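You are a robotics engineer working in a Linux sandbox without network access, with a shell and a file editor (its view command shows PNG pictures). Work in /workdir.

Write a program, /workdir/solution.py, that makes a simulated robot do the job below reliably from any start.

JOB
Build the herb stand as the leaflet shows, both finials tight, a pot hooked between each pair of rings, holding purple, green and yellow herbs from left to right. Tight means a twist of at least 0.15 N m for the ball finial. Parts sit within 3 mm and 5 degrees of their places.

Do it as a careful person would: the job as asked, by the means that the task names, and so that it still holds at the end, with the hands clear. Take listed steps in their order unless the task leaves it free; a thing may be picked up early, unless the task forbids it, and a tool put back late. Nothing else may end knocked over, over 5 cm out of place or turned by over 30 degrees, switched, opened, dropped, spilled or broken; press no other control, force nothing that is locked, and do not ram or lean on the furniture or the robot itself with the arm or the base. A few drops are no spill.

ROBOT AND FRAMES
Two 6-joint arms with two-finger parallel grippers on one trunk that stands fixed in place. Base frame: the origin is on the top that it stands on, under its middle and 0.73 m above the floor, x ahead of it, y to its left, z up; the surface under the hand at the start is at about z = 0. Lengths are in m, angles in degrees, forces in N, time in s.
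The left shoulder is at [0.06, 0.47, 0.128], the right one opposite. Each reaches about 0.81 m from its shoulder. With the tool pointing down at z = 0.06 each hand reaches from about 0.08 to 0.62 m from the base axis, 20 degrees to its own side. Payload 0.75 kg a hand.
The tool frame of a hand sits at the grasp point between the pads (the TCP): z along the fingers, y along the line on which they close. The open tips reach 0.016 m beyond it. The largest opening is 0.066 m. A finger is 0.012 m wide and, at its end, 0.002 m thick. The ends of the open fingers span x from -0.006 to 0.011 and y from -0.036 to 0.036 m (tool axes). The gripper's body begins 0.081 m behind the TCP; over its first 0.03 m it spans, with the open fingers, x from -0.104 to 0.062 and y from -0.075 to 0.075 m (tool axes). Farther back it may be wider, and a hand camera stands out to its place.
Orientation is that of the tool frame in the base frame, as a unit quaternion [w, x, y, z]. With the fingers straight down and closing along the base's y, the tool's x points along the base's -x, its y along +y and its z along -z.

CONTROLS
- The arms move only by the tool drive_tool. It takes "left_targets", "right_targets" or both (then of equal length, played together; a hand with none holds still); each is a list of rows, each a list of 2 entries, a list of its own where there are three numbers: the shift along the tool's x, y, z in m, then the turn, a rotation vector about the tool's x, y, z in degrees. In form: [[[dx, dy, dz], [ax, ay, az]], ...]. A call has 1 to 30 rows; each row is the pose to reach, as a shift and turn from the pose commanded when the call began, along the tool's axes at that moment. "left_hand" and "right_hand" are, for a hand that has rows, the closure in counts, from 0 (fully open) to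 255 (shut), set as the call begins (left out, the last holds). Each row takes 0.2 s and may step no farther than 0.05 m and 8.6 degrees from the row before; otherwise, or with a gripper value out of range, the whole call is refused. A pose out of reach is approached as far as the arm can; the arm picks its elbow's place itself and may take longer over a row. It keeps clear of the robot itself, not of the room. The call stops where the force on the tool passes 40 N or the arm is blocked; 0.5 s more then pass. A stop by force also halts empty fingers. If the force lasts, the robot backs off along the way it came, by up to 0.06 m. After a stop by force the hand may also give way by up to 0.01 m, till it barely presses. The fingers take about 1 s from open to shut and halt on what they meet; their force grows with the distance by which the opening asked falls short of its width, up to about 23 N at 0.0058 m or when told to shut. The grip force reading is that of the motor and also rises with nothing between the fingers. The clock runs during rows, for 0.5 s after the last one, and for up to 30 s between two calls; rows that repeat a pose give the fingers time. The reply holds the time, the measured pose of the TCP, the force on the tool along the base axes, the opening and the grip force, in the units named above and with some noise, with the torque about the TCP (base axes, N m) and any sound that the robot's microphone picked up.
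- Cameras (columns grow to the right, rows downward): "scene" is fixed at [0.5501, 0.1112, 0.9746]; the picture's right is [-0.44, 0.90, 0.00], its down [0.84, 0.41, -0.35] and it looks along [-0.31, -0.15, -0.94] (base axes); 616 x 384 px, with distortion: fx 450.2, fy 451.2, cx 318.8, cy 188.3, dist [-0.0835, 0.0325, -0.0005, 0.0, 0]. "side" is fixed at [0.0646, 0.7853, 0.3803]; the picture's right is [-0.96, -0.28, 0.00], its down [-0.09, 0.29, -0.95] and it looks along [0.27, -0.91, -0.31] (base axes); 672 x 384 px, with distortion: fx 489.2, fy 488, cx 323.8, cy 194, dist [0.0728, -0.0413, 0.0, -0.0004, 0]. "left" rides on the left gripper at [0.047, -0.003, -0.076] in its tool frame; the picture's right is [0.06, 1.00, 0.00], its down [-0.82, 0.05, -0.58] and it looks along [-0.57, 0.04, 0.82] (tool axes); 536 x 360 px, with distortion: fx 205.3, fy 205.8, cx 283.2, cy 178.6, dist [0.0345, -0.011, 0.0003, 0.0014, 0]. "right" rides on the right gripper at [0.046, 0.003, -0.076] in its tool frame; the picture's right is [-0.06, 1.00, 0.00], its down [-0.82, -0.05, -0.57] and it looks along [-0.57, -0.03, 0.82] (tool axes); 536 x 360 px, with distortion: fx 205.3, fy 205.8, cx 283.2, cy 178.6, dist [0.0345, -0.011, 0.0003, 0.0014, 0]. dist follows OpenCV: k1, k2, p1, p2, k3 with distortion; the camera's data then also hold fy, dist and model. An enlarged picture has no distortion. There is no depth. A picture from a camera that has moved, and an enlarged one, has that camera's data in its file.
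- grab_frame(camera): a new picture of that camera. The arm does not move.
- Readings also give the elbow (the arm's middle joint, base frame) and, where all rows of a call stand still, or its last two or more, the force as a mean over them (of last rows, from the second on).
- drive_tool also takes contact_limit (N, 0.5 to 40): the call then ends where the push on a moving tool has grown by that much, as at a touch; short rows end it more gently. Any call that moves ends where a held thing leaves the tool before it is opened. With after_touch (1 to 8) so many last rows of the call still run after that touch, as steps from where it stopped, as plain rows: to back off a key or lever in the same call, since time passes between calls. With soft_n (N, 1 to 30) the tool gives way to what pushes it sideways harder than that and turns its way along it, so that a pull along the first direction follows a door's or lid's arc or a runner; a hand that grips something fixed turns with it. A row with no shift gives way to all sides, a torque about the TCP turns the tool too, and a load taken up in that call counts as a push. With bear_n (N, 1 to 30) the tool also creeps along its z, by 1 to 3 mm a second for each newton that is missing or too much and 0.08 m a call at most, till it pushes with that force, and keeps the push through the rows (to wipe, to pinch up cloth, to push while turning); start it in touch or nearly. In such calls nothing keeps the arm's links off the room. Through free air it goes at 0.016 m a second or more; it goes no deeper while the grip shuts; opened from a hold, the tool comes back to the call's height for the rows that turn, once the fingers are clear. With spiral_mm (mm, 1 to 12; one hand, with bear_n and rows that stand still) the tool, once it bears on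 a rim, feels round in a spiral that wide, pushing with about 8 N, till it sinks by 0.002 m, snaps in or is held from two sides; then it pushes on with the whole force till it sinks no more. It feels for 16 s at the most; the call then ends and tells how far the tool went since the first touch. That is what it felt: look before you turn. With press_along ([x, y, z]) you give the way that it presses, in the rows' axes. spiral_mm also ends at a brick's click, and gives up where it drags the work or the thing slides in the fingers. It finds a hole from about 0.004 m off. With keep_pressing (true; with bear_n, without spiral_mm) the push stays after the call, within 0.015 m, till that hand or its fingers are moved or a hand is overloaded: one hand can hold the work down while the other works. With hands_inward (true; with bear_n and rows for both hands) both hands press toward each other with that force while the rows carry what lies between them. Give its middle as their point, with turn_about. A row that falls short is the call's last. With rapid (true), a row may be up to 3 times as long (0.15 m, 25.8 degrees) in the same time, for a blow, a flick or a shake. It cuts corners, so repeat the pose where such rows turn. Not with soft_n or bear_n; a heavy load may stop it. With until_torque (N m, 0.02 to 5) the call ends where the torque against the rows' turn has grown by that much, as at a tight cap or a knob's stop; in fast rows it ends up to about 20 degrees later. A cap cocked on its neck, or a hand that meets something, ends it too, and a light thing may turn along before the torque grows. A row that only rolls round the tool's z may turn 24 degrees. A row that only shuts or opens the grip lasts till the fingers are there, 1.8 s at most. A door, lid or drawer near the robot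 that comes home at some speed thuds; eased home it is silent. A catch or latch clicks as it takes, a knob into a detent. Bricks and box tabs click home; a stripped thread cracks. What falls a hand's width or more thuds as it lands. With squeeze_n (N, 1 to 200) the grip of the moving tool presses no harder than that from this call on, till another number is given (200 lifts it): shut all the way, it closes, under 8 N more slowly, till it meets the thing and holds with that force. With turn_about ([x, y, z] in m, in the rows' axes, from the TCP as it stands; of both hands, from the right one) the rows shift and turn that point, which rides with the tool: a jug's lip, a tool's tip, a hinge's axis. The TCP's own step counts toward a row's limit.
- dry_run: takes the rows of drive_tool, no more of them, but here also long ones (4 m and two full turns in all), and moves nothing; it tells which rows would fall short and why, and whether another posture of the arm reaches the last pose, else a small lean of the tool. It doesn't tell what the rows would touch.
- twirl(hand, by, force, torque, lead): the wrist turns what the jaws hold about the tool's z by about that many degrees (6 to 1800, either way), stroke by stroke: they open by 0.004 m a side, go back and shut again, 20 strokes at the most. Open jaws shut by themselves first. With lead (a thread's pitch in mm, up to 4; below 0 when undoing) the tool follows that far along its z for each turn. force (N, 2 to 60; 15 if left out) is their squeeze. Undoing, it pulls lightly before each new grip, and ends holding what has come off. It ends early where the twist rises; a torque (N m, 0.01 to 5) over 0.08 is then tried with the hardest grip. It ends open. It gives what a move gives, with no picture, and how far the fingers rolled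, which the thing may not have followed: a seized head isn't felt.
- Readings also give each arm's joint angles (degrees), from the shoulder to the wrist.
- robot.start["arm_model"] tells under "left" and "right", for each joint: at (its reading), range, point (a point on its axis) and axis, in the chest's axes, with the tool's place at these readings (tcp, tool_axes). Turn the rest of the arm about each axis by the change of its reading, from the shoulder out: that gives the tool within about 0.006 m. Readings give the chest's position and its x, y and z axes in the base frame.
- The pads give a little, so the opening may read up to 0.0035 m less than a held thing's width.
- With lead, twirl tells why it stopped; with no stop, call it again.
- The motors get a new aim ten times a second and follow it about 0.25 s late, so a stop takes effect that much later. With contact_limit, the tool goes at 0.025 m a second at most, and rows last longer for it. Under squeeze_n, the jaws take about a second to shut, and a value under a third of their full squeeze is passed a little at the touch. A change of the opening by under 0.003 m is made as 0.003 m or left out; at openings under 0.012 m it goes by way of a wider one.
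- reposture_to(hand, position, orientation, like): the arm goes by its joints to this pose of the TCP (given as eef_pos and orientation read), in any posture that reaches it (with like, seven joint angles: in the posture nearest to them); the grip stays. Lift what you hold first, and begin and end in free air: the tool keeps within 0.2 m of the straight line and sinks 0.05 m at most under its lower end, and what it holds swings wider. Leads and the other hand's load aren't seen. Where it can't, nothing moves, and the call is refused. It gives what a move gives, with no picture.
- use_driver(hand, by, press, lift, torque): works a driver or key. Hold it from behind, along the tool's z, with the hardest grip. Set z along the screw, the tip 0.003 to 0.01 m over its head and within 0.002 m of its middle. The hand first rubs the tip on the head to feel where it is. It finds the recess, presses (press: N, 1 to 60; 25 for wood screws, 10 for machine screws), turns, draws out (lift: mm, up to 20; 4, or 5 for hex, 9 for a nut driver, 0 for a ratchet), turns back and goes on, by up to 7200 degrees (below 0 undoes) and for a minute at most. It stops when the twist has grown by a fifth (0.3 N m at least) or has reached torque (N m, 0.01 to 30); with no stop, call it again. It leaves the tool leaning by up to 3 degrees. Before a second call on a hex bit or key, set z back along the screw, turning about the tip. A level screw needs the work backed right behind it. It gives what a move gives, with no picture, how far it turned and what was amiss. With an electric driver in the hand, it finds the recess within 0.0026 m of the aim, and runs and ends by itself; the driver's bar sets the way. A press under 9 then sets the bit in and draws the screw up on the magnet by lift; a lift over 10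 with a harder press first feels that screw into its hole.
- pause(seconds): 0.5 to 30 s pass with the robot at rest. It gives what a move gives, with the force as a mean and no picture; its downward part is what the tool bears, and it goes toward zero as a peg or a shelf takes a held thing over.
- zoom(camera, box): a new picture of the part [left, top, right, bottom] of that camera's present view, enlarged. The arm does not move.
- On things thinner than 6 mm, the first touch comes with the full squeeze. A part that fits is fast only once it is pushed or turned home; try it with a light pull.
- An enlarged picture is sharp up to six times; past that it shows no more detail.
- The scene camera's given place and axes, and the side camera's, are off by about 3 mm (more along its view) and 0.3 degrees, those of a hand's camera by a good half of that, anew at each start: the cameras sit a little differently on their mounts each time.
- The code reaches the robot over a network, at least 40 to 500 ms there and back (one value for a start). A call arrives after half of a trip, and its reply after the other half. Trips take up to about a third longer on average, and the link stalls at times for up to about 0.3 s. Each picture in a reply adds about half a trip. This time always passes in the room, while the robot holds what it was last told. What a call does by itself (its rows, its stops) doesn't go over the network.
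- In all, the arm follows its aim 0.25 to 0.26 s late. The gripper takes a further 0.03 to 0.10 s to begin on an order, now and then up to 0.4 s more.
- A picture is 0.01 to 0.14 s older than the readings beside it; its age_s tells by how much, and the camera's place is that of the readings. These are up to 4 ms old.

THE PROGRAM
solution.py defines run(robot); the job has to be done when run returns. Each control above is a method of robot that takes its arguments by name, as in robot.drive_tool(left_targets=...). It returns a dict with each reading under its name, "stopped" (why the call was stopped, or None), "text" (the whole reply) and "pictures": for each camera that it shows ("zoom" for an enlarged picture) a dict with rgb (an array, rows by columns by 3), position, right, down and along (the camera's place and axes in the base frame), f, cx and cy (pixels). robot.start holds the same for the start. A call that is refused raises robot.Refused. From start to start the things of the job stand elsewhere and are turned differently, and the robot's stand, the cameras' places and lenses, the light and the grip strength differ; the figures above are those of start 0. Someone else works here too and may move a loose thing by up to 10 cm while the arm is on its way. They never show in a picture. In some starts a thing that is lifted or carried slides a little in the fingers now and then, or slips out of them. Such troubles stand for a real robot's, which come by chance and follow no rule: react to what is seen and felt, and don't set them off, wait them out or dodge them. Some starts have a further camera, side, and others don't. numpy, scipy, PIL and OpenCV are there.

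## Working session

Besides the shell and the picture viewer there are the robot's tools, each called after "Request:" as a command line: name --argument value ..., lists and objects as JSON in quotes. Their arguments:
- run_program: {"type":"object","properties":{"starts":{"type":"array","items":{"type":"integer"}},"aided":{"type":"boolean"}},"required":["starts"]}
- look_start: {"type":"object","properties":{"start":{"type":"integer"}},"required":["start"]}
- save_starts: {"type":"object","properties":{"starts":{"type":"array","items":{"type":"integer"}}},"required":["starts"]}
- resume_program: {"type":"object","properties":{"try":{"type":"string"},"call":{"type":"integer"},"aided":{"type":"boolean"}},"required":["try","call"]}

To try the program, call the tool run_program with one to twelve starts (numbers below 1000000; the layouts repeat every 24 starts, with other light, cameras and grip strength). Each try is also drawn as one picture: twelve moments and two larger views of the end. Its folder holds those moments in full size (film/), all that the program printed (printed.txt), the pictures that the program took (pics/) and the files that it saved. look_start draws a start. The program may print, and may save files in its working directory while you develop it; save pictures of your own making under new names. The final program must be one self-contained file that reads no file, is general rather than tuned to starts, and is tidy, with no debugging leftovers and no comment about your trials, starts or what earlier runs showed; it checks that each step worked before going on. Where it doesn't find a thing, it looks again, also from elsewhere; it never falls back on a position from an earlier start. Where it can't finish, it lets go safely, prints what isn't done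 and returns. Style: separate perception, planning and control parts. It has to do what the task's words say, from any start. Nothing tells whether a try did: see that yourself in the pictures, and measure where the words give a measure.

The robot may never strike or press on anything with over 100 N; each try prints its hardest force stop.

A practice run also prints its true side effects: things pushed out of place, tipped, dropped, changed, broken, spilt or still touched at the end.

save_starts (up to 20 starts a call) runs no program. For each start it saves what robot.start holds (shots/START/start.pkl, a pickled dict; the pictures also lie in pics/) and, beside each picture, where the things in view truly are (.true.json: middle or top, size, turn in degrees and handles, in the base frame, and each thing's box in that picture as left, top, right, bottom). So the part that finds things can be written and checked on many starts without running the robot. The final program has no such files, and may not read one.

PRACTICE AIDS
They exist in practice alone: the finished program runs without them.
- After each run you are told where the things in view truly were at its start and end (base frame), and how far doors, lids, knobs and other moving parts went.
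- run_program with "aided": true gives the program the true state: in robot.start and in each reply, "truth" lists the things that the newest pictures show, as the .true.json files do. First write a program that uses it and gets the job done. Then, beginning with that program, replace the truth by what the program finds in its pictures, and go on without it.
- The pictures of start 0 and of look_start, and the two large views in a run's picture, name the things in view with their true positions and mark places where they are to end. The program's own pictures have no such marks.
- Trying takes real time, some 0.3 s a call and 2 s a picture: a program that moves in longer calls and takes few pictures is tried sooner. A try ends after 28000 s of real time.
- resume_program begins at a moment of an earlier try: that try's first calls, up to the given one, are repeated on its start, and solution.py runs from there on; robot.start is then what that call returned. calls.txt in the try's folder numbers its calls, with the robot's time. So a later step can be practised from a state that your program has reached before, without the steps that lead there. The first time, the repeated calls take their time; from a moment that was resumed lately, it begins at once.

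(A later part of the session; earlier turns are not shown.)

```bash
cd /workdir && cat src/f_eyes.py
```

```text
def hue_maps(view, bodies):
    """How well each pixel goes with each hue, leaving out what known things cover."""
    columns, rows = view.size.astype(int)
    grid = np.stack(np.meshgrid(np.arange(1, columns, 3), np.arange(1, rows, 3)), -1)
    depth, tone = cast(view.camera.world[:3, 3], view.ray(grid).reshape(-1, 3), bodies)
    tone, coarse = tone.reshape(grid.shape[:2]), view.sample(grid)
    paper = coarse[tone == WHITE] if np.sum(tone == WHITE) > 60 else coarse.reshape(-1, 3)
    paper = paper[paper.min(1) >= np.percentile(paper.min(1), 50 if np.sum(tone == WHITE) > 60 else 90)]
    colour = (view.smooth + 4) / (np.median(paper, 0) + 4).astype(np.float32)
    r, g, b = np.moveaxis(np.log(colour), -1, 0)
    light = colour.max(-1)

    def above(value, low, high):
        return np.clip((value - low) / (high - low), 0, 1)

    maps = {"purple": above(b - g, 0.15, 0.35), "yellow": above(g - b, 0.6, 0.8) * above(g - r, -0.3, -0.2) * above(light, 0.4, 0.6),
            "green": above(g - r, 0.0, 0.15) * above(g - b, 0.15, 0.35), "dark": above(light, 0.6, 0.42),
            "brown": above(r - g, 0.15, 0.25) * above(light, 0.25, 0.35) * above(light, 1.0, 0.85), "brass": above(r - b, 0.5, 0.8),
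            "grey": above(np.abs(r - b), 0.3, 0.2) * above(light, 0.85, 0.55) * above(light, 0.1, 0.2)}
    grain = 2 * int(np.clip(0.004 * view.f[0] / np.median(np.append(depth[np.isfinite(depth)], 1)) + 0.5, 1, 20)) + 1
    uneven = cv2.morphologyEx(g, cv2.MORPH_GRADIENT, cv2.getStructuringElement(cv2.MORPH_ELLIPSE, (grain, grain)))
    maps["shiny"] = above(np.abs(r - b), 0.3, 0.2) * above(light, 0.22, 0.4) * above(uneven, 0.08, 0.2)
    maps["leaf"] = np.maximum.reduce([maps["purple"], maps["yellow"], maps["green"]])
    maps["leaf"] = np.maximum(cv2.dilate(maps["leaf"], np.ones((2, 2), np.uint8)), 0.4 * maps["dark"])
    bare = np.isin(tone, (WHITE, PINE, BROWN)).astype(np.uint8)
    bare = cv2.resize(bare, None, fx=3, fy=3, interpolation=cv2.INTER_NEAREST)
    bare = np.pad(bare, ((0, 2), (0, 2)), "edge")[:rows, :columns]
    return {hue: (image * bare).astype(np.float32) for hue, image in maps.items()}


def stencil(view, kind, hues, placed):
    """Masks of a kind's hues and of a halo round them, and where its middle lies in them."""
    pixels, depth = view.project(apply(placed, np.vstack([kind.shape.points, kind.shape.middle])))
    halo = max(2, int(round(0.005 * view.f[0] / depth[-1])))
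    corner = np.round(pixels[-1] - pixels.min(0)).astype(int) + halo + 1
    pixels = pixels - pixels[-1] + corner
    label = np.zeros(np.ceil(pixels.max(0)[::-1]).astype(int) + halo + 2, np.uint8)
    first = np.cumsum([0] + [len(s.points) for s in kind.shape.solids])
    for k in np.argsort([-depth[a:b].mean() for a, b in zip(first, first[1:])]):
        hull = cv2.convexHull(np.round(pixels[first[k]:first[k + 1]] * 8).astype(np.int32))
        cv2.fillConvexPoly(label, hull, int(kind.shape.tones[k]) + 1, shift=3)
    masks = {hue: np.isin(label, [t + 1 for t, h in hues.items() if h == hue]) for hue in set(hues.values())}
    inner = np.logical_or.reduce(list(masks.values()))
    ring = (cv2.dilate(inner.astype(np.uint8), np.ones((2 * halo + 1,) * 2, np.uint8)) > 0) & ~inner
    return masks, ring, corner


def sweep(view, kind, look, maps, floor, near, radius):
    """Poses, best first, at which a kind's silhouette covers its hues and is ringed by others; those at one spot share a rank."""
    eye, found, (hues, rests) = view.camera.world[:3, 3], [], look
    tile, pad = int(min(view.f[0] * 0.16, view.size[0] / 2)), int(view.size.max())
    maps = {hue: np.pad(maps[hue], (pad, pad + tile)) for hue in set(hues.values())}
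    any_hue = np.maximum.reduce(list(maps.values()))

    def land(pixel, rest):
        ray, height = view.ray(pixel), apply(rest, kind.shape.middle)[2]
        spot = eye + ray * (height - eye[2]) / min(ray[2], -1e-3)
        return eye + ray * (height + floor(spot, kind) - eye[2]) / min(ray[2], -1e-3)

    def put(rest, yaw, spot):
        turned = pose(rotation=turn(Z, yaw)) @ rest
        return shifted(turned, spot - apply(turned, kind.shape.middle))

    for left, top in itertools.product(range(0, int(view.size[0]), tile), range(0, int(view.size[1]), tile)):
        if any_hue[pad + top:pad + top + tile, pad + left:pad + left + tile].sum() < 8:
            continue
        for rest, headings in ((kind.rests[k], kind.headings[k]) for k in rests):
            spot = land((left + tile / 2, top + tile / 2), rest)
            away = np.linalg.norm(spot - eye)
            if np.linalg.norm((spot - near)[:2]) > radius + 0.15 * away or spot[2] > eye[2] - 0.2 * away or away < 0.1:
                continue
            for yaw in headings:
                masks, ring, corner = stencil(view, kind, hues, put(rest, yaw, spot))
                if max(ring.shape) > pad or not ring.any():
                    continue
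                x, y = pad + left - corner[0], pad + top - corner[1]
                window = np.s_[y:y + tile + ring.shape[0] - 1, x:x + tile + ring.shape[1] - 1]
                total = sum(mask.sum() for mask in masks.values())
                score = sum(cv2.matchTemplate(maps[hue][window], np.float32(mask / total), cv2.TM_CCORR) for hue, mask in masks.items())
                score = score - 0.8 * cv2.matchTemplate(any_hue[window], np.float32(ring / ring.sum()), cv2.TM_CCORR)
                for _ in range(4):
                    _, best, _, at = cv2.minMaxLoc(score)
                    cv2.circle(score, at, min(ring.shape) // 2, 0, -1)
                    if best > 0.2:
                        found.append((best, rest, yaw, (left + at[0], top + at[1])))
    kept, ranks = [], itertools.count()
    for _, rest, yaw, pixel in sorted(found, key=lambda f: -f[0])[:600]:
        spot = land(pixel, rest)
        on_table = np.all(spot[:2] > TABLE.low[:2]) and np.all(spot[:2] < TABLE.high[:2])
        rivals = [k for k in kept if np.linalg.norm((k[2] - spot)[:2]) < 0.03]
        if on_table and np.linalg.norm((spot - near)[:2]) < radius and len(rivals) < 4:
            if not any(k[3] is rest and abs(wrap(k[4] - yaw)) < 25 for k in rivals):
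                kept.append((rivals[0][0] if rivals else next(ranks), put(rest, yaw, spot), spot, rest, yaw))
    return [k[:2] for k in kept]


def guess(view, kind, maps, floor, near, radius, most=None):
    """Likely poses of a kind, taken in turn from each of its looks."""
    ranked = [entry for look in kind.looks for entry in sweep(view, kind, look, maps, floor, near, radius)[:most]]
    return [placed for _, placed in sorted(ranked, key=lambda entry: entry[0])]


def best_fit(view, kind, guesses, bodies):
    """Fits a kind from each guessed pose; gives the best part and how well it fits, from 0 to 1."""
    best, best_merit, matched, expected = None, -np.inf, 0, 1
    for placed in guesses:
        part = Part(kind, placed)
        part.doubt_on_floor(4, 3 if kind in RAILS else 12, rocking=2)
        fit = Fit([view], bodies + [part], [part], [part]).search(draws=600).refine((5, 3, 2))
        if fit.expected.get(part, 0) >= 15 and fit.merit(part) > best_merit:
            best, best_merit, matched, expected = part, fit.merit(part), fit.matched[part], fit.expected[part]
    unhidden = 0 if best is None else len(Outline(view, [Node(np.eye(4), shape=TABLE), best], [best]).points)
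    return best, matched / max(expected, 0.7 * unhidden)


def recognise(view, kind, guesses, world):
    """The part that fits a view best, from guessed poses and then from the poses that look like the best of them."""
    part, share = best_fit(view, kind, guesses, world.bodies())
    if part is None or share < 0.25:
        return part, share
    others = [part.local @ likeness for likeness in kind.likenesses]
    if kind in RAILS or (kind in (POSTS, PLATES) and not part.upright):
        others = [world.lay(kind, other, view.camera.world[:3, 3]) for other in others or [part.local]]
    return best_fit(view, kind, [part.local] + others, world.bodies()) if others else (part, share)


def has_hues(view, maps, part):
    """Whether most of a part's silhouette shows the hues of its kind."""
    pixels = view.project(apply(part.world, part.kind.skin))[0]
    return np.max([view.sample(pixels, maps[hue]) for hues, _ in part.kind.looks for hue in hues.values()], axis=0).mean() > 0.55


def bloom(view, maps, part):
    """The shares of purple and of yellow in a herb's foliage."""
    pixels = view.project(apply(part.world, lathe([(8, 90), (14, 80), (14, 70), (4, 96)]) * MM))[0]
    return {hue: float(view.sample(pixels, maps[hue]).mean()) for hue in ("purple", "yellow")}


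def has_rings(view, maps, rail):
    """Whether brass shows on a rail's bar at most of the places where the round rail has its rings."""
    bands = np.array([lathe([(4.5, d) for d in np.arange(-4, 4.1, 0.5)], 1, (0, s * y, 0), 8) for s in BOTH for y in RINGS]) * MM
    brass = view.sample(view.project(apply(rail.world, bands))[0], maps["brass"])
    return np.sum(np.percentile(brass, 95, axis=1) > 0.5) >= 4


def lettered_side_up(view, plate):
    """The pose of a plate that lies flat, with its top toward the edge to which the lettering is nearer."""
    def brightness(placed):
        face = [(3 * np.sign(placed[2, 0]), y, z) for y in np.arange(-32, 32, 0.5) for z in range(21, 30, 2)]
        return view.sample(view.project(apply(placed, np.array(face) * MM))[0]).mean()

    return max((plate.world, plate.world @ pose(2 * PLATE.middle, turn(X, 180))), key=brightness)


class Eyes:
    """Takes pictures and keeps the world's model in step with them."""

    SURE = 0.6

    def __init__(self, robot, world):
        self.robot, self.world, self.whole = robot, world, {}
        self.disproved, self.agreement = [], 0.0
        for name, picture in robot.start["pictures"].items():
            camera = world.limbs[name].camera if name in HANDS else Node(camera_pose(picture), spread(3.5, 0.35))
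            self.whole[name] = View(picture, camera)

    def shoot(self, camera, around=None):
        """A new view from a camera, enlarged round some points if they are given."""
        whole = self.whole[camera]
        if around is None:
            picture = self.robot.grab_frame(camera=camera)["pictures"][camera]
        else:
            pixels = np.clip(whole.project(around)[0], 0, whole.size)
            size = whole.size * np.clip(np.max((np.ptp(pixels, axis=0) + 14) / whole.size), 1 / 6, 0.9)
            corner = np.clip((pixels.min(0) + pixels.max(0) - size) / 2, 0, whole.size - size)
            picture = self.robot.zoom(camera=camera, box=np.round(np.r_[corner, corner + size]).astype(int).tolist())["pictures"]["zoom"]
        if camera in HANDS:
            self.world.limbs[camera].note_camera(camera_pose(picture))
        return View(picture, whole.camera)

    def faces(self, camera, point):
        """Whether a point lies well within a camera's picture."""
        pixel, depth = self.whole[camera].project(point)
        return depth > 0.03 and self.whole[camera].inside(pixel, 8)

    def find_mounts(self):
        """Finds where each hand's camera really sits, from the fingers in its first picture."""
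        for hand, limb in self.world.limbs.items():
            fit = Fit([self.whole[hand]], list(limb.fingers.values()), [limb.camera]).search().refine()
            if fit.share() < 0.5:
                fit.undo()

    def find_board(self, camera):
        """Looks for the foot on its board, and makes the board the anchor."""
        world, view = self.world, self.shoot(camera)
        bodies = world.bodies()
        mover = world.limbs[camera].hand if camera in HANDS else view.camera
        best, best_share = None, self.SURE
        for placed in guess(view, FOOT_KIND, hue_maps(view, bodies), world.floor, X * 0.3, 0.3, 4):
            board = Node(pose(placed[:3, 3] * [1, 1, 0], turn(Z, wrap(heading(placed[:3, 0]), 180))), spread((9, 9, 0), (0, 0, 3)), shape=BOARD)
            foot = Node(np.eye(4), spread((2, 2, 0), (0, 0, 0.5)), board, FOOT)
            fit = Fit([view], bodies + [board, foot], [board, mover], [board, foot]).search().search(0.3).refine()
            if fit.share() > best_share:
                best, best_share = (board, foot, mover.local), fit.share()
            mover.local = fit.start[1]
        if best:
            world.board, world.foot = best[:2]
            if camera not in HANDS:
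                mover.local, mover.cov = best[2], spread(1.0, 0.08)
        return best is not None

    def find_leaflet(self, views):
        world, best, best_merit = self.world, None, 20
        for x, y in itertools.product((0.24, 0.28), np.arange(-0.15, 0.16, 0.05)):
            leaflet = Node(world.board.world @ pose((x, y, 0)), spread((15, 25, 0), (0, 0.5, 3)), shape=LEAFLET)
            fit = Fit(views, world.bodies() + [leaflet], [leaflet], [leaflet]).search(draws=600).refine((5, 3, 2))
            if fit.merit(leaflet) > best_merit:
                best, best_merit = leaflet, fit.merit(leaflet)
        world.leaflet = best
        return best is not None

    def orient(self, views, mover):
        """Moves a hand or a fixed camera till the board and the foot lie right in its views."""
        world = self.world
        marks, start, rng = [world.board, world.foot], mover.local, np.random.default_rng(0)
        best, best_matched, best_share = start, 0, 0.0
        for attempt in range(10):
            mover.local = start
            fit = Fit(views, world.bodies(), [mover], marks)
            mover.local = nudge(start, rng.multivariate_normal(np.zeros(6), mover.cov) * min(attempt, 1.5))
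            fit.search(1.0 if attempt < 3 else 2.0).refine((6, 4, 3))
            if sum(fit.matched.values()) > best_matched:
                best, best_matched, best_share = mover.local, sum(fit.matched.values()), fit.share()
            if best_share > 0.72 or sum(fit.expected.values()) < 30:
                break
        found = best_share > 0.45 and best_matched >= 25
        mover.local = best if found else start
        return found

    def look(self, hands, focus=(), close_ups=()):
        """Looks with the hands' cameras, and enlarged round points with any camera.

        Corrects the hands, the cameras and the parts in focus, and gives the parts that were seen.
        The share of their outlines that was found is kept as the agreement.
        """
        world = self.world
        limbs = [world.limbs[hand] for hand in hands]
        views = [self.shoot(hand) for hand in hands] + [self.shoot(camera, points) for camera, points in close_ups]
        cameras = list({self.whole[camera].camera for camera, _ in close_ups if camera not in HANDS})
        before = {node: node.local for node in [limb.hand for limb in limbs] + list(focus)}
        for limb, view in zip(limbs, views):
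            self.orient([view], limb.hand)
        seen = [part for part in focus if self.follow(views, part)]
        free = [limb.hand for limb in limbs] + seen
        world.foot.cov = spread((0.3, 0.3, 0), (0, 0, 0.05))
        fit = Fit(views, world.bodies(), free + cameras + [world.foot], [world.board, world.foot] + seen)
        fit.start[:len(free)] = [before[node] for node in free]
        fit.refine((4, 3, 2))
        self.agreement = fit.share(seen)
        for limb in limbs:
            limb.learn(limb.hand.local, fit.cov_of(limb.hand))
        for part in seen:
            part.cov = fit.cov_of(part)
        for camera in cameras:
            camera.cov = fit.cov_of(camera) + spread(0.1, 0.005)
        return seen

    def follow(self, views, part):
        """Fits a part near where it is thought to be; leaves it as it was if it isn't there."""
        start = part.local
        for width in (1.0, 2.5):
            fit = Fit(views, self.world.bodies(), [part], [part]).search(width).refine((6, 4, 3))
            if fit.share() > self.SURE and fit.matched[part] >= 12:
                return True
            part.local = start
        return False

    def reconsider(self, camera, part):
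        """Compares a part, in an enlarged picture, with the poses that look like its own, and takes the best."""
        view = self.shoot(camera, part.corners(0.03))
        best, _ = best_fit(view, part.kind, [part.world @ likeness for likeness in part.kind.likenesses], self.world.bodies([part]))
        if best is not None and apart(best.world, part.world)[1] > 10:
            part.put(best.world)

    def presence(self, camera, part):
        """The share of a part's outline that an enlarged picture shows where it should be; None if it is hidden."""
        view = self.shoot(camera, part.corners())
        fit = Fit([view], self.world.bodies([part]) + [part], [part], [part]).search(draws=300).refine((5, 3, 2))
        fit.undo()
        return fit.share() if fit.expected.get(part, 0) >= 30 else None

    def follow_foot(self, camera):
        """Finds the foot anew if it has been pushed over the board."""
        world, foot = self.world, self.world.foot
        view = self.shoot(camera, apply(foot.world, FOOT.points * 1.3))
        foot.cov = spread((4, 4, 0), (0, 0, 1.5))
        fit = Fit([view], world.bodies(), [foot, view.camera], [world.board, foot]).search().refine()
        found = foot.local
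        fit.undo()
        distance, angle = apart(foot.local, found)
        if fit.share([foot]) > self.SURE and (distance > 0.002 or angle > 0.7):
            foot.local = found

    def doubted(self, camera, part):
        """Whether this camera has reported such a part there before, and a closer look did not bear it out."""
        return any(old.spotter == camera and old.kind is part.kind and np.linalg.norm(old.middle - part.middle) < 0.008
                   for old in self.disproved)

    def spot(self, camera, view, kind, count, near, radius):
        """Finds up to so many more parts of a kind in a view, each checked in an enlarged picture."""
        world, tries = self.world, count + 4 + len(kind.looks)

        guesses = guess(view, kind, hue_maps(view, world.bodies()), world.floor, near, radius)
        while guesses and count and tries:
            middle, tries = apply(guesses[0], kind.shape.middle), tries - 1
            here = [np.linalg.norm((apply(g, kind.shape.middle) - middle)[:2]) < 0.025 for g in guesses]
            rivals, guesses = list(itertools.compress(guesses, here))[:2], [g for g, h in zip(guesses, here) if not h]
            points = apply(rivals[0], kind.shape.points)
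            close = self.shoot(camera, np.concatenate([points, middle + np.kron([[1], [-1]], np.eye(3)) * 0.05]))
            maps = hue_maps(close, world.bodies())
            rivals += guess(close, kind, maps, world.floor, middle, 0.02 if kind in RAILS else 0.035, 3)
            part, share = recognise(close, kind, rivals, world)
            if share < self.SURE or not has_hues(close, maps, part) or self.doubted(camera, part):
                continue
            if clearance(apply(part.world, kind.skin)[None], 0.0, world.things([world.table]))[0] < -0.0045:
                continue
            if kind in RAILS and has_rings(close, maps, part) != (kind is ROUND_RAILS):
                continue
            if kind is PLATES:
                part.put(lettered_side_up(close, part))
            part.spotter, part.bloom = camera, bloom(close, maps, part) if kind is HERBS else None
            world.parts.append(part)
            count -= 1
            guesses = [g for g in guesses if clearance(apply(g, kind.shape.middle)[None], 0.0, [part]) > 0.012]
```

```bash
cd /workdir && cat src/e_fit.py dev/harness.py
```

```text
# ======================================================================================
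# Perception: pictures, and fitting the outlines of known shapes to them
# ======================================================================================

TONE_COLOURS = np.array([[32, 30, 30], [140, 82, 55], [185, 182, 180], [200, 165, 112], [140, 138, 140], [175, 125, 45],
                         [190, 190, 192], [110, 110, 112], [70, 52, 40], [70, 75, 50], [190, 187, 185],
                         [150, 140, 135], [0, 0, 0]], float)
EDGE_NOISE = 0.7
ROUGHNESS = np.where(np.arange(UNKNOWN + 1) == LEAF, 2.0, 0.1) * MM


def contrast_tables():
    """For each tone against each other: the step in log colour, its direction, and whether it may go either way."""
    step = np.log(TONE_COLOURS[None] + 14) - np.log(TONE_COLOURS[:, None] + 14)
    size, way, either = np.linalg.norm(step, axis=2), unit(step), np.zeros(step.shape[:2], bool)
    for bright, other in itertools.product((STEEL, RIM), (WHITE, STEEL, HOLLOW, PAPER, PALE)):
        if (bright, other) != (RIM, HOLLOW):
            for pair in ((bright, other), (other, bright)):
                either[pair], size[pair], way[pair] = True, 0.6, unit([1, 1, 1])
    size[UNKNOWN] = size[:, UNKNOWN] = size[[BROWN, WHITE, PINE, BRASS], PALE] = size[STEEL, STEEL] = 0
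    size[PAPER, [PALE, WHITE]] = 0
    size[np.ix_([BLACK, CLAY, LEAF], [BLACK, CLAY, LEAF])] = 0
    return size, way, either


CONTRAST, CONTRAST_WAY, EITHER_WAY = contrast_tables()


class View:
    """A picture together with the node of the camera that took it."""

    def __init__(self, picture, camera):
        self.rgb = np.asarray(picture["rgb"], np.float32)
        self.camera = camera
        self.f = np.array([picture["f"], picture.get("fy", picture["f"])], float)
        self.centre = np.array([picture["cx"], picture["cy"]], float)
        self.dist = np.array(picture.get("dist", np.zeros(5)), float)
        self.size = np.array(self.rgb.shape[1::-1], float)
        self.smooth = cv2.GaussianBlur(self.rgb, (0, 0), 0.6)

    def project(self, points):
        """Pixels of points in the world, and their depths."""
        p = apply(inverse(self.camera.world), points)
        depth = p[..., 2]
        xy = np.clip(p[..., :2] / np.maximum(depth, 1e-4)[..., None], -1.9, 1.9)
        x, y = xy[..., 0], xy[..., 1]
        k1, k2, p1, p2, k3 = self.dist
        r2 = np.minimum(x * x + y * y, 3.2)
        gain = 1 + r2 * (k1 + r2 * (k2 + r2 * k3))
        bent = np.stack([x * gain + 2 * p1 * x * y + p2 * (r2 + 2 * x * x),
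                         y * gain + p1 * (r2 + 2 * y * y) + 2 * p2 * x * y], -1)
        return bent * self.f + self.centre, depth

    def inside(self, pixels, margin=0.0):
        return np.all((pixels >= margin) & (pixels <= self.size - 1 - margin), axis=-1)

    def ray(self, pixel):
        """The direction in the world in which a pixel looks."""
        k = np.array([[self.f[0], 0, self.centre[0]], [0, self.f[1], self.centre[1]], [0, 0, 1]])
        xy = cv2.undistortPoints(np.array(pixel, float).reshape(-1, 1, 2), k, self.dist)[:, 0]
        rays = unit(np.c_[xy, np.ones(len(xy))]) @ self.camera.world[:3, :3].T
        return rays.reshape(np.shape(pixel)[:-1] + (3,))

    def sample(self, pixels, image=None):
        grid = np.asarray(pixels, np.float32)
        flat = grid.reshape(-1, 2)
        flat = np.concatenate([flat, np.zeros((-len(flat) % 512, 2), np.float32)]).reshape(-1, 512, 2)
        image = self.smooth if image is None else image
        got = cv2.remap(image, flat, None, cv2.INTER_LINEAR, borderMode=cv2.BORDER_REPLICATE)
        return got.reshape((-1,) + image.shape[2:])[:grid.size // 2].reshape(grid.shape[:-1] + image.shape[2:])


class Outline:
    """Points on the outlines that a view should show, with the contrast expected at each."""

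    def __init__(self, view, bodies, watched, spacing=4.0, most=260):
        self.view = view
        eye = view.camera.world[:3, 3]
        found = [self._silhouette(body, eye, spacing, most) for body in watched]
        self.bodies = list(watched)
        self.owner = np.concatenate([np.full(len(f[0]), k) for k, f in enumerate(found)])
        self.points, self.outward, self.tone = (np.concatenate(a) for a in zip(*found))
        world, outward = self._world()
        reach = np.linalg.norm(world - eye, axis=1)
        step = outward * (reach * 1.5 / view.f[0])[:, None]
        n = len(world)
        rays = unit(np.concatenate([world - 0.25 * step, world + step, world + 2.2 * step]) - eye)
        depth, tone = cast(eye, rays, bodies)
        beyond = tone[n:2 * n]
        keep = (depth[:n] > reach - 0.006) & (tone[:n] == self.tone) & (depth[n:2 * n] > reach - 0.004)
        keep &= (beyond == tone[2 * n:]) & (CONTRAST[self.tone, beyond] > 0)
        self.beyond, self.slop = beyond, np.hypot(1, ROUGHNESS[self.tone] * view.f[0] / reach / EDGE_NOISE)
        self._select(keep)

    def _select(self, keep):
        for name in ("owner", "points", "outward", "tone", "beyond", "slop"):
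            setattr(self, name, getattr(self, name)[keep])

    def _silhouette(self, body, eye, spacing, most):
        shape, world = body.shape, body.world
        o = apply(inverse(world), eye)
        front = shape.planes[:, :3] @ o + shape.planes[:, 3] > 0
        edges = np.flatnonzero((front[shape.edge_faces[:, 0]] != front[shape.edge_faces[:, 1]]) & shape.edge_shown)
        a, b = shape.edge_ends[edges, 0], shape.edge_ends[edges, 1]
        near = np.maximum(np.minimum(np.linalg.norm(a - o, axis=1), np.linalg.norm(b - o, axis=1)), 0.05)
        near = np.minimum(near, np.maximum(np.linalg.norm((a + b) / 2 - o, axis=1), 0.05))
        count = np.linalg.norm(np.cross(b - a, unit((a + b) / 2 - o)), axis=1) / near * self.view.f[0] / spacing
        total = np.concatenate([[0], np.cumsum(np.minimum(count, 600))])
        marks = np.arange(0.5, total[-1])
        k = np.searchsorted(total, marks) - 1
        share = (marks - total[k]) / (total[k + 1] - total[k])
        points = a[k] + (b - a)[k] * share[:, None]
        pixels, depth = self.view.project(apply(world, points))
        seen = np.flatnonzero((depth > 0.02) & self.view.inside(pixels, 3))
        seen = seen[np.linspace(0, len(seen) - 1, min(len(seen), most * shape.richness)).astype(int)]
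        k, points = k[seen], points[seen]
        solid = shape.edge_solid[edges[k]]
        outward = unit(np.cross(a[k] - o, b[k] - o))
        outward *= np.sign(np.sum(outward * (points - shape.centres[solid]), 1))[:, None]
        return points, outward, shape.tones[solid]

    def _world(self):
        points, outward = np.zeros_like(self.points), np.zeros_like(self.points)
        for k, body in enumerate(self.bodies):
            mine, world = self.owner == k, body.world
            points[mine] = apply(world, self.points[mine])
            outward[mine] = self.outward[mine] @ world[:3, :3].T
        return points, outward

    def linearise(self, free):
        """Pixels, normals, and how each point moves along its normal with each free node's twist.

        A normal is one pixel long, or longer where the outline is rough.
        """
        world, outward = self._world()
        pixels, depth = self.view.project(world)
        eps = 1e-5
        flow = np.stack([(self.view.project(world + eps * axis)[0] - pixels) / eps for axis in np.eye(3)], -1)
        along = np.cross(outward, world - self.view.camera.world[:3, 3])
        tangent = unit(np.einsum("nij,nj->ni", flow, along))
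        normal = np.c_[tangent[:, 1], -tangent[:, 0]]
        normal *= np.sign(np.einsum("ni,nij,nj->n", normal, flow, outward))[:, None]
        gain = np.einsum("ni,nij->nj", normal, flow)
        jacobian = np.zeros((len(world), 6 * len(free)))
        carriers = self.view.camera.chain()
        for k, node in enumerate(free):
            moves = np.array([float(node in b.chain()) for b in self.bodies]) - float(node in carriers)
            t = node.world
            block = np.c_[gain @ t[:3, :3], np.cross(world - t[:3, 3], gain) @ t[:3, :3]]
            jacobian[:, 6 * k:6 * k + 6] = block * moves[self.owner][:, None]
        return pixels, normal * self.slop[:, None], jacobian / self.slop[:, None]

    def profiles(self, pixels, normal, reach):
        """Along each normal, in halves of its length: the slope of the colour, and how like an outline it is."""
        offsets = np.arange(-2 * reach - 2, 2 * reach + 3) * 0.5
        spots = pixels[:, None] + normal[:, None] * offsets[None, :, None]
        side = np.c_[normal[:, 1], -normal[:, 0]][:, None] * 0.8
        colour = (self.view.sample(spots + side) + self.view.sample(spots - side)) / 2
        way = CONTRAST_WAY[self.tone, self.beyond]
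        slope = np.einsum("nkc,nc->nk", colour[:, 3:-1] - colour[:, 1:-3], way)
        logs = np.log(colour + 14)
        jump = np.einsum("nkc,nc->nk", logs[:, 4:] - logs[:, :-4], way)
        either = EITHER_WAY[self.tone, self.beyond]
        slope[either], jump[either] = np.abs(slope[either]), np.abs(jump[either])
        like = np.clip(jump / (0.36 * CONTRAST[self.tone, self.beyond])[:, None], 0, 1.0)
        return slope, like * self.view.inside(spots[:, 2:-2], 1)


class Fit:
    """Adjusts the free nodes until the watched shapes' outlines lie on the edges in the views."""

    def __init__(self, views, bodies, free, watched=None):
        self.views, self.bodies, self.free = views, bodies, free
        self.watched = [b for b in (bodies if watched is None else watched) if b.shape.edge_shown.any()]
        self.start = [n.local.copy() for n in free]
        self.prior = np.zeros((6 * len(free),) * 2)
        for k, node in enumerate(free):
            self.prior[6 * k:6 * k + 6, 6 * k:6 * k + 6] = node.cov + 1e-14 * np.eye(6)
        self.cov = self.prior
        self.matched, self.expected = {}, {}

    def _offset(self):
        return np.concatenate([twist_to(s, n.local) for s, n in zip(self.start, self.free)])

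    def _move(self, step):
        for k, node in enumerate(self.free):
            node.local = nudge(node.local, step[6 * k:6 * k + 6])

    def _outlines(self, spacing):
        outlines = [Outline(v, self.bodies, self.watched, spacing) for v in self.views]
        return [o for o in outlines if len(o.points)]

    def search(self, width=1.0, reach=36, draws=1500):
        """A coarse random search within the prior, for a start that is many pixels off."""
        rng = np.random.default_rng(0)
        jacobians, likes = [], []
        for outline in self._outlines(7.0):
            pixels, normal, jacobian = outline.linearise(self.free)
            jacobians.append(jacobian)
            likes.append(outline.profiles(pixels, normal, reach)[1])
        if not jacobians:
            return self
        jacobian, like = np.concatenate(jacobians).astype(np.float32), np.concatenate(likes).astype(np.float32)
        rows = np.arange(len(like))[None] * like.shape[1]
        offset, precision = self._offset(), np.linalg.inv(self.prior)
        mean, cov = np.zeros(len(offset)), self.prior * width ** 2
        for _ in range(7):
            blur = np.clip(0.3 * math.sqrt(np.median(np.sum(jacobian @ cov * jacobian, 1))), 0.7, 6)
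            wide = cv2.dilate(like, np.ones((1, 2 * int(blur) + 1), np.uint8))
            wide = cv2.GaussianBlur(wide, (int(12 * blur) | 1, 1), 2 * blur)
            steps = mean + rng.standard_normal((draws, len(mean))) @ np.linalg.cholesky(cov + 1e-14 * np.eye(len(mean))).T
            steps[0] = mean
            index = np.clip(2 * (steps.astype(np.float32) @ jacobian.T + reach) + 0.5, 0, like.shape[1] - 1).astype(int)
            total = steps + offset
            score = wide.ravel()[rows + index].sum(1) - 0.7 * np.sum(total @ precision * total, 1)
            elite = steps[np.argsort(-score)[:draws // 30]]
            mean, cov = elite.mean(0), 1.5 * np.cov(elite.T) + 0.02 * cov
        self._move(mean)
        return self

    def refine(self, reaches=(6, 4, 3, 2)):
        precision = np.linalg.inv(self.prior)
        for round_, reach in enumerate(reaches):
            if round_ != len(reaches) - 1 or round_ == 0:
                outlines = self._outlines(4.0)
            if not outlines:
                return self
            parts = [self._measure(o, reach) for o in outlines]
            jacobian, miss, trust = (np.concatenate(a) for a in zip(*parts))
            offset = self._offset()
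            step = np.zeros(len(offset))
            for limit in np.geomspace(reach + 1, max(0.45 * reach, 1.2), 5):
                left = miss - jacobian @ step
                weight = trust * np.clip(1 - (left / limit) ** 2, 0, 1) ** 2 / EDGE_NOISE ** 2
                information = jacobian.T @ (jacobian * weight[:, None]) + precision
                step = np.linalg.solve(information, jacobian.T @ (weight * miss) - precision @ offset)
            self._move(step)
        self.cov = np.linalg.inv(information)
        self.left, self.trust, self.outlines = miss - jacobian @ step, trust, outlines
        good = (trust > 0.25) & (np.abs(self.left) < 1.2)
        owner = np.concatenate([o.owner for o in outlines])
        self.expected = {b: int(np.sum(owner == k)) for k, b in enumerate(self.watched)}
        self.matched = {b: int(np.sum(good[owner == k])) for k, b in enumerate(self.watched)}
        return self

    def _measure(self, outline, reach):
        pixels, normal, jacobian = outline.linearise(self.free)
        slope, like = outline.profiles(pixels, normal, reach + 1)
        offsets = np.arange(-2 * reach - 2, 2 * reach + 3) * 0.5
        peak = np.zeros(slope.shape, bool)
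        peak[:, 1:-1] = (slope[:, 1:-1] >= slope[:, :-2]) & (slope[:, 1:-1] > slope[:, 2:])
        merit = peak * like * np.sqrt(np.maximum(slope, 0)) * np.exp(-0.5 * (offsets / (reach + 1)) ** 2)
        k = np.clip(merit.argmax(1), 1, len(offsets) - 2)
        n = np.arange(len(k))
        before, at, after = slope[n, k - 1], slope[n, k], slope[n, k + 1]
        fine = np.clip(0.5 * (before - after) / np.minimum(before - 2 * at + after, -1e-6), -1, 1)
        return jacobian, offsets[k] + 0.5 * fine, like[n, k] * (merit[n, k] > 0)

    def share(self, bodies=None):
        """The part of the expected outline that was found."""
        bodies = self.watched if bodies is None else bodies
        expected = sum(self.expected.get(b, 0) for b in bodies)
        return sum(self.matched.get(b, 0) for b in bodies) / max(expected, 1)

    def merit(self, body):
        """Outline points found, less a part of those that were missed."""
        return 1.7 * self.matched.get(body, 0) - 0.7 * self.expected.get(body, 0)

    def cov_of(self, node):
        k = 6 * self.free.index(node)
        return self.cov[k:k + 6, k:k + 6]

    def undo(self):
        for node, start in zip(self.free, self.start):
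            node.local = start.copy()


# ---------------- dev harness (never in the final file) ----------------
import pickle, sys, os, time, glob, traceback, json, io
np.set_printoptions(linewidth=200, suppress=True, precision=2)
CONF = json.load(open('/workdir/dev/conf.json'))
_SHARED = {}
def _shared():
    if not _SHARED:
        for n, v in list(globals().items()):
            if isinstance(v, (Shape, Kind)): _SHARED[n] = v
            if isinstance(v, Kind):
                for i, g in enumerate(v.grasps): _SHARED[f'{n}.g{i}'] = g
        for s in BOTH: _SHARED[f'FINGER{s}'] = FINGERS[s]
        for n, v in list(globals().items()):
            if isinstance(v, type) and v.__module__ == Node.__module__: _SHARED['class ' + n] = v
    return _SHARED
def dump(obj, path):
    ids = {id(v): k for k, v in _shared().items()}
    class P(pickle.Pickler):
        def persistent_id(self, o):
            if isinstance(o, Spy): return 'robot'
            return ids.get(id(o))
    with open(path, 'wb') as f: P(f, 2).dump(obj)
def load(path, robot=None):
    class U(pickle.Unpickler):
        def persistent_load(self, k): return robot if k == 'robot' else _shared()[k]
    return U(open(path, 'rb')).load()
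class Spy:
    def __init__(s, robot):
        s.r, s.start, s.n, s.log, s.truth, s.t = robot, robot.start, 0, [], robot.start.get('truth'), robot.start.get('t', 0)
        s.Refused = robot.Refused; s.real = {}
    def __getattr__(s, name):
        def call(**kw):
            t0 = time.time(); r = getattr(s.r, name)(**kw); s.n += 1; s.real[name] = s.real.get(name, 0) + time.time() - t0
            s.t = r.get('t', s.t); s.truth = r.get('truth') or s.truth
            rec = dict(r)
            if r.get('pictures'):
                rec['pictures'] = {c: dict(p, rgb=cv2.imencode('.png', np.asarray(p['rgb']), [cv2.IMWRITE_PNG_COMPRESSION, 1])[1]) for c, p in r['pictures'].items()}
            s.log.append((s.n, name, kw, rec))
            if r.get('stopped') or name not in ('drive_tool', 'zoom', 'grab_frame') or 'sound' in r.get('text', ''):
                txt = ' | '.join(l for l in r.get('text', '').split('\n') if not l.startswith(('left_', 'right_', 'chest', 't:', 'left joints', 'right joints')))
                print(f'   [{s.n}] {name}: {txt[:420]}')
            return r
        return call
class Replay(Spy):
    def __init__(s, log, n):
        s.all = {e[0]: e for e in log}; s.n = n; s.Refused = KeyError; s.t = 0; s.truth = None; s.real = {}
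    def __getattr__(s, name):
        def call(**kw):
            s.n += 1; _, was, _, r = s.all[s.n]
            assert was == name, f'replay diverged at {s.n}: {was} vs {name}'
            r = dict(r); s.truth = r.get('truth') or s.truth
            if r.get('pictures'): r['pictures'] = {c: dict(p, rgb=cv2.imdecode(p['rgb'], 1)) for c, p in r['pictures'].items()}
            return r
        return call
def overlay(fit, k=0, scale=1.0):
    v = fit.views[k]; im = cv2.resize((255 * (v.rgb / 255) ** .7).astype(np.uint8), None, fx=scale, fy=scale, interpolation=cv2.INTER_CUBIC); n = 0
    for o in getattr(fit, 'outlines', []):
        m = len(o.points)
        if o.view is v:
            for p, l, t in zip(v.project(o._world()[0])[0], fit.left[n:n + m], fit.trust[n:n + m]):
                cv2.circle(im, tuple(np.round(((p + .5) * scale - .5) * 8).astype(int)), 8, (0, 255, 0) if (t > .25 and abs(l) < 1.2) else (255, 0, 0), -1, cv2.LINE_AA, 3)
        n += m
    return im
def fmt(t):
    return f'{np.round(t[:3, 3] * 1000, 1)} r{np.round(rotvec(t[:3, :3]) / DEG, 1)}'
OUT = ['.']; LASTFIT = [None]; SPY = [None]
_refine = Fit.refine
def _refine2(self, *a, **k):
    LASTFIT[0] = self; _refine(self, *a, **k); self.end = [n.local for n in self.free]; return self
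Fit.refine = _refine2
def save_fit(fit, tag):
    os.makedirs(OUT[0] + '/ov', exist_ok=True)
    for k in range(len(fit.views)): cv2.imwrite(f'{OUT[0]}/ov/{SPY[0].n:03d}_{tag}{k}.jpg', overlay(fit, k)[..., ::-1], [cv2.IMWRITE_JPEG_QUALITY, 90])
FOOT_TRUE = [[]]
def err(w, p):
    T = SPY[0].truth or []; F = FOOT_TRUE[0] = [t for t in T if t['name'] == 'herb stand foot'] or FOOT_TRUE[0]; T = [t for t in T if p.kind.name.replace('herb', 'bunch') in t['name']]
    if not T or not F: return ''
    at = apply(inverse(w.board.world), p.middle) + np.array(F[0]['centre']) * [1, 1, 0]; t = min(T, key=lambda t: np.linalg.norm(at - t['centre']))
    return ' E(%.1f %.1f %.1f t%.0f/%d)' % (*(at - t['centre']) * 1000, angle_between(p.world[:3, 2], Z), t['tilt'])
_look = Eyes.look
def _look2(self, hands, focus=(), close_up=(), **kw):
    h0 = {h: self.world.limbs[h].hand.world for h in hands}; p0 = {p: p.local for p in focus}; LASTFIT[0] = None
    seen = _look(self, hands, focus, close_up, **kw); fit = LASTFIT[0]
    s = f'   [{SPY[0].n}] look'
    for h in hands: s += f' {h[0]} d%.1f/%.2f' % (apart(h0[h], self.world.limbs[h].hand.world)[0] * 1000, apart(h0[h], self.world.limbs[h].hand.world)[1])
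    if fit is not None:
        s += f' marks {fit.share([self.world.board, self.world.foot]):.2f}'
        for p in focus: s += f' | {p.name} ' + (f'{fit.share([p]):.2f}/{fit.expected.get(p)} d%.1f/%.1f' % (np.linalg.norm(apply(p0[p], p.shape.middle) - apply(p.local, p.shape.middle)) * 1000, apart(p0[p], p.local)[1]) if p in seen else 'UNSEEN') + (err(self.world, p) if p is focus[0] else '')
        save_fit(fit, 'look')
    print(s); return seen
Eyes.look = _look2
_follow = Eyes.follow
def _follow2(self, views, part, *a, **k):
    ok = _follow(self, views, part, *a, **k); fit = LASTFIT[0]
    if not ok and getattr(fit, 'outlines', None):
        keep = part.local; part.local = fit.end[0]; save_fit(fit, 'miss'); part.local = keep
        print(f'   [{SPY[0].n}] missed {part.name}: {fit.share():.2f}/{fit.expected.get(part)}')
    return ok
Eyes.follow = _follow2
_recognise = recognise
def recognise(view, kind, guesses, world):
    part, share = _recognise(view, kind, guesses, world)
    print(f'   [{SPY[0].n}] recognise {kind.name} {share:.2f}', '' if part is None else f'{np.round(part.middle * 1000)} tilt {angle_between(part.world[:3, 2], Z):.0f} head {heading(part.world[:3, 0]):.0f}' + err(world, part))
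    if part is not None:
        cov = part.cov; part.cov = spread(.001, .001); save_fit(Fit([view], world.bodies() + [part], [part], [part]).refine((2,)), 'rec'); part.cov = cov
    return part, share
def _wrap(cls, name, after=None, before=None):
    f = getattr(cls, name)
    def g(self, *a, **k):
        if before: before(self, *a, **k)
        r = f(self, *a, **k)
        if after: after(self, r, *a, **k)
        return r
    setattr(cls, name, g)
def _gi(part, grasp): return f'g{part.kind.grasps.index(grasp)}/tilt{angle_between(-(part.world @ grasp.tool)[:3, 2], Z):.0f}'
_wrap(Arm, 'settle', before=lambda s, goal, pts, *a, **k: setattr(s, '_m', (s.miss(goal, pts), SPY[0].n)),
      after=lambda s, r, goal, pts, *a, **k: print('   settle %.1f/%.1f -> %.2f/%.1f in %d' % (*np.array(s._m[0]) * 1000, *np.array(s.miss(goal, pts)) * 1000, SPY[0].n - s._m[1])))
_wrap(Arm, 'sink', before=lambda s, *a, **k: setattr(s, '_z', s.pose[2, 3]), after=lambda s, r, d, *a, **k: print('   sink %.1f went %.1f F' % (d * 1000, (s._z - s.pose[2, 3]) * 1000), s.reply[s.name + '_ft_force']))
_wrap(Arm, 'grip', after=lambda s, r, gap, **k: gap or print(f'   gripped {s.limb.gap * 1000:.1f}', s.reply[s.name + '_finger_force']))
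_wrap(Fitter, 'pass_gate', after=lambda s, r, arm, part, seat, gate: print('   gate', r, (seat.height(part) - gate) * 1000))
_wrap(Fitter, 'centre_over', after=lambda s, r, arm, part, *a: print(f'   finial z {part.world[2, 3] * 1000 - 174:.1f}'))
_wrap(Fitter, 'tighten', after=lambda s, r, arm, g: print('   TIGHT', r, [round(e[3][arm.name + '_torque'][2], 2) for e in getattr(SPY[0], 'log', [])[-9:] if e[1] == 'drive_tool']))
_wrap(Seat, 'holds', after=lambda s, r, part: print('   SEATED', r, twist_to(s.above(0), part.world) * [1e3, 1e3, 1e3, 57, 57, 57]))
_wrap(Planner, 'route', after=lambda s, r, part, here, goal: print(f'ROUTE {part.name} {"held" if part.grasp else "at"} {np.round(part.middle * 1000)} tilt {angle_between(part.world[:3, 2], Z):.0f} spare {goal.spare}:', r and (r.hold[0], part.kind.grasps.index(r.hold[1]), round(float(r.cost), 1), 'direct' if r.place is goal else f'{"OVER" if r.taker else "via"} {np.round(r.place.at[:3, 3] * 1000)} tilt {angle_between(r.place.at[:3, 2], Z):.0f}')))
_wrap(Job, 'make_room', before=lambda s, part: print('MAKE ROOM for', part.name))
_wrap(Scout, 'confirm', before=lambda s, part: print('CONFIRM', part.name))
_wrap(Scout, 'search', before=lambda s: SPY[0].n > 60 and print(f'SEARCH [{SPY[0].n}]', {k.name: c for k, c in s.missing().items()}))
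_wrap(Scout, 'watch', after=lambda s, r, hand, pts, *a: print('   watcher', r, np.round((s.world.limbs[hand].camera.world[:3, 3] - pts.mean(0)) * 1000)))
_wrap(Eyes, 'presence', after=lambda s, r, cam, part: (r is None or r < 0.75) and print(f'   [{SPY[0].n}] presence {part.name} {r}'))
_wrap(Eyes, 'follow_foot', after=lambda s, r, cam: print(f'   [{SPY[0].n}] foot', fmt(s.world.foot.local), 'scene says', fmt(LASTFIT[0].end[0]), '%.2f' % LASTFIT[0].share([s.world.foot])))
exec(open('/workdir/dev/' + CONF.get('script', 'script.py')).read())
def run(robot):
    real_out = sys.stdout; sys.stdout = open('dev.txt', 'w', buffering=1)
    spy = Spy(robot); SPY[0] = spy; t0 = time.time(); job = None; first = 0
    try:
        if robot.start.get('t', 0) > 0.5 or not robot.start.get('arm_model') or CONF.get('force_resume'):
            job, first, spy.n = load(CONF['resume'], spy); print('resumed', CONF['resume'])
        else:
            job = Job(spy)
        script(job, spy, first)
    except Exception:
        traceback.print_exc(file=sys.stdout)
    finally:
        pickle.dump(spy.log, open('log.pkl', 'wb'))
        print(f'calls {spy.n} t {spy.t} real {time.time() - t0:.0f}', {k: round(v) for k, v in spy.real.items()})
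        sys.stdout.close(); sys.stdout = real_out
def checkpoint(job, k):
    if OUT[0] == '.': dump((job, k, SPY[0].n), f'ck{k:02d}_{SPY[0].n}.pkl')
```

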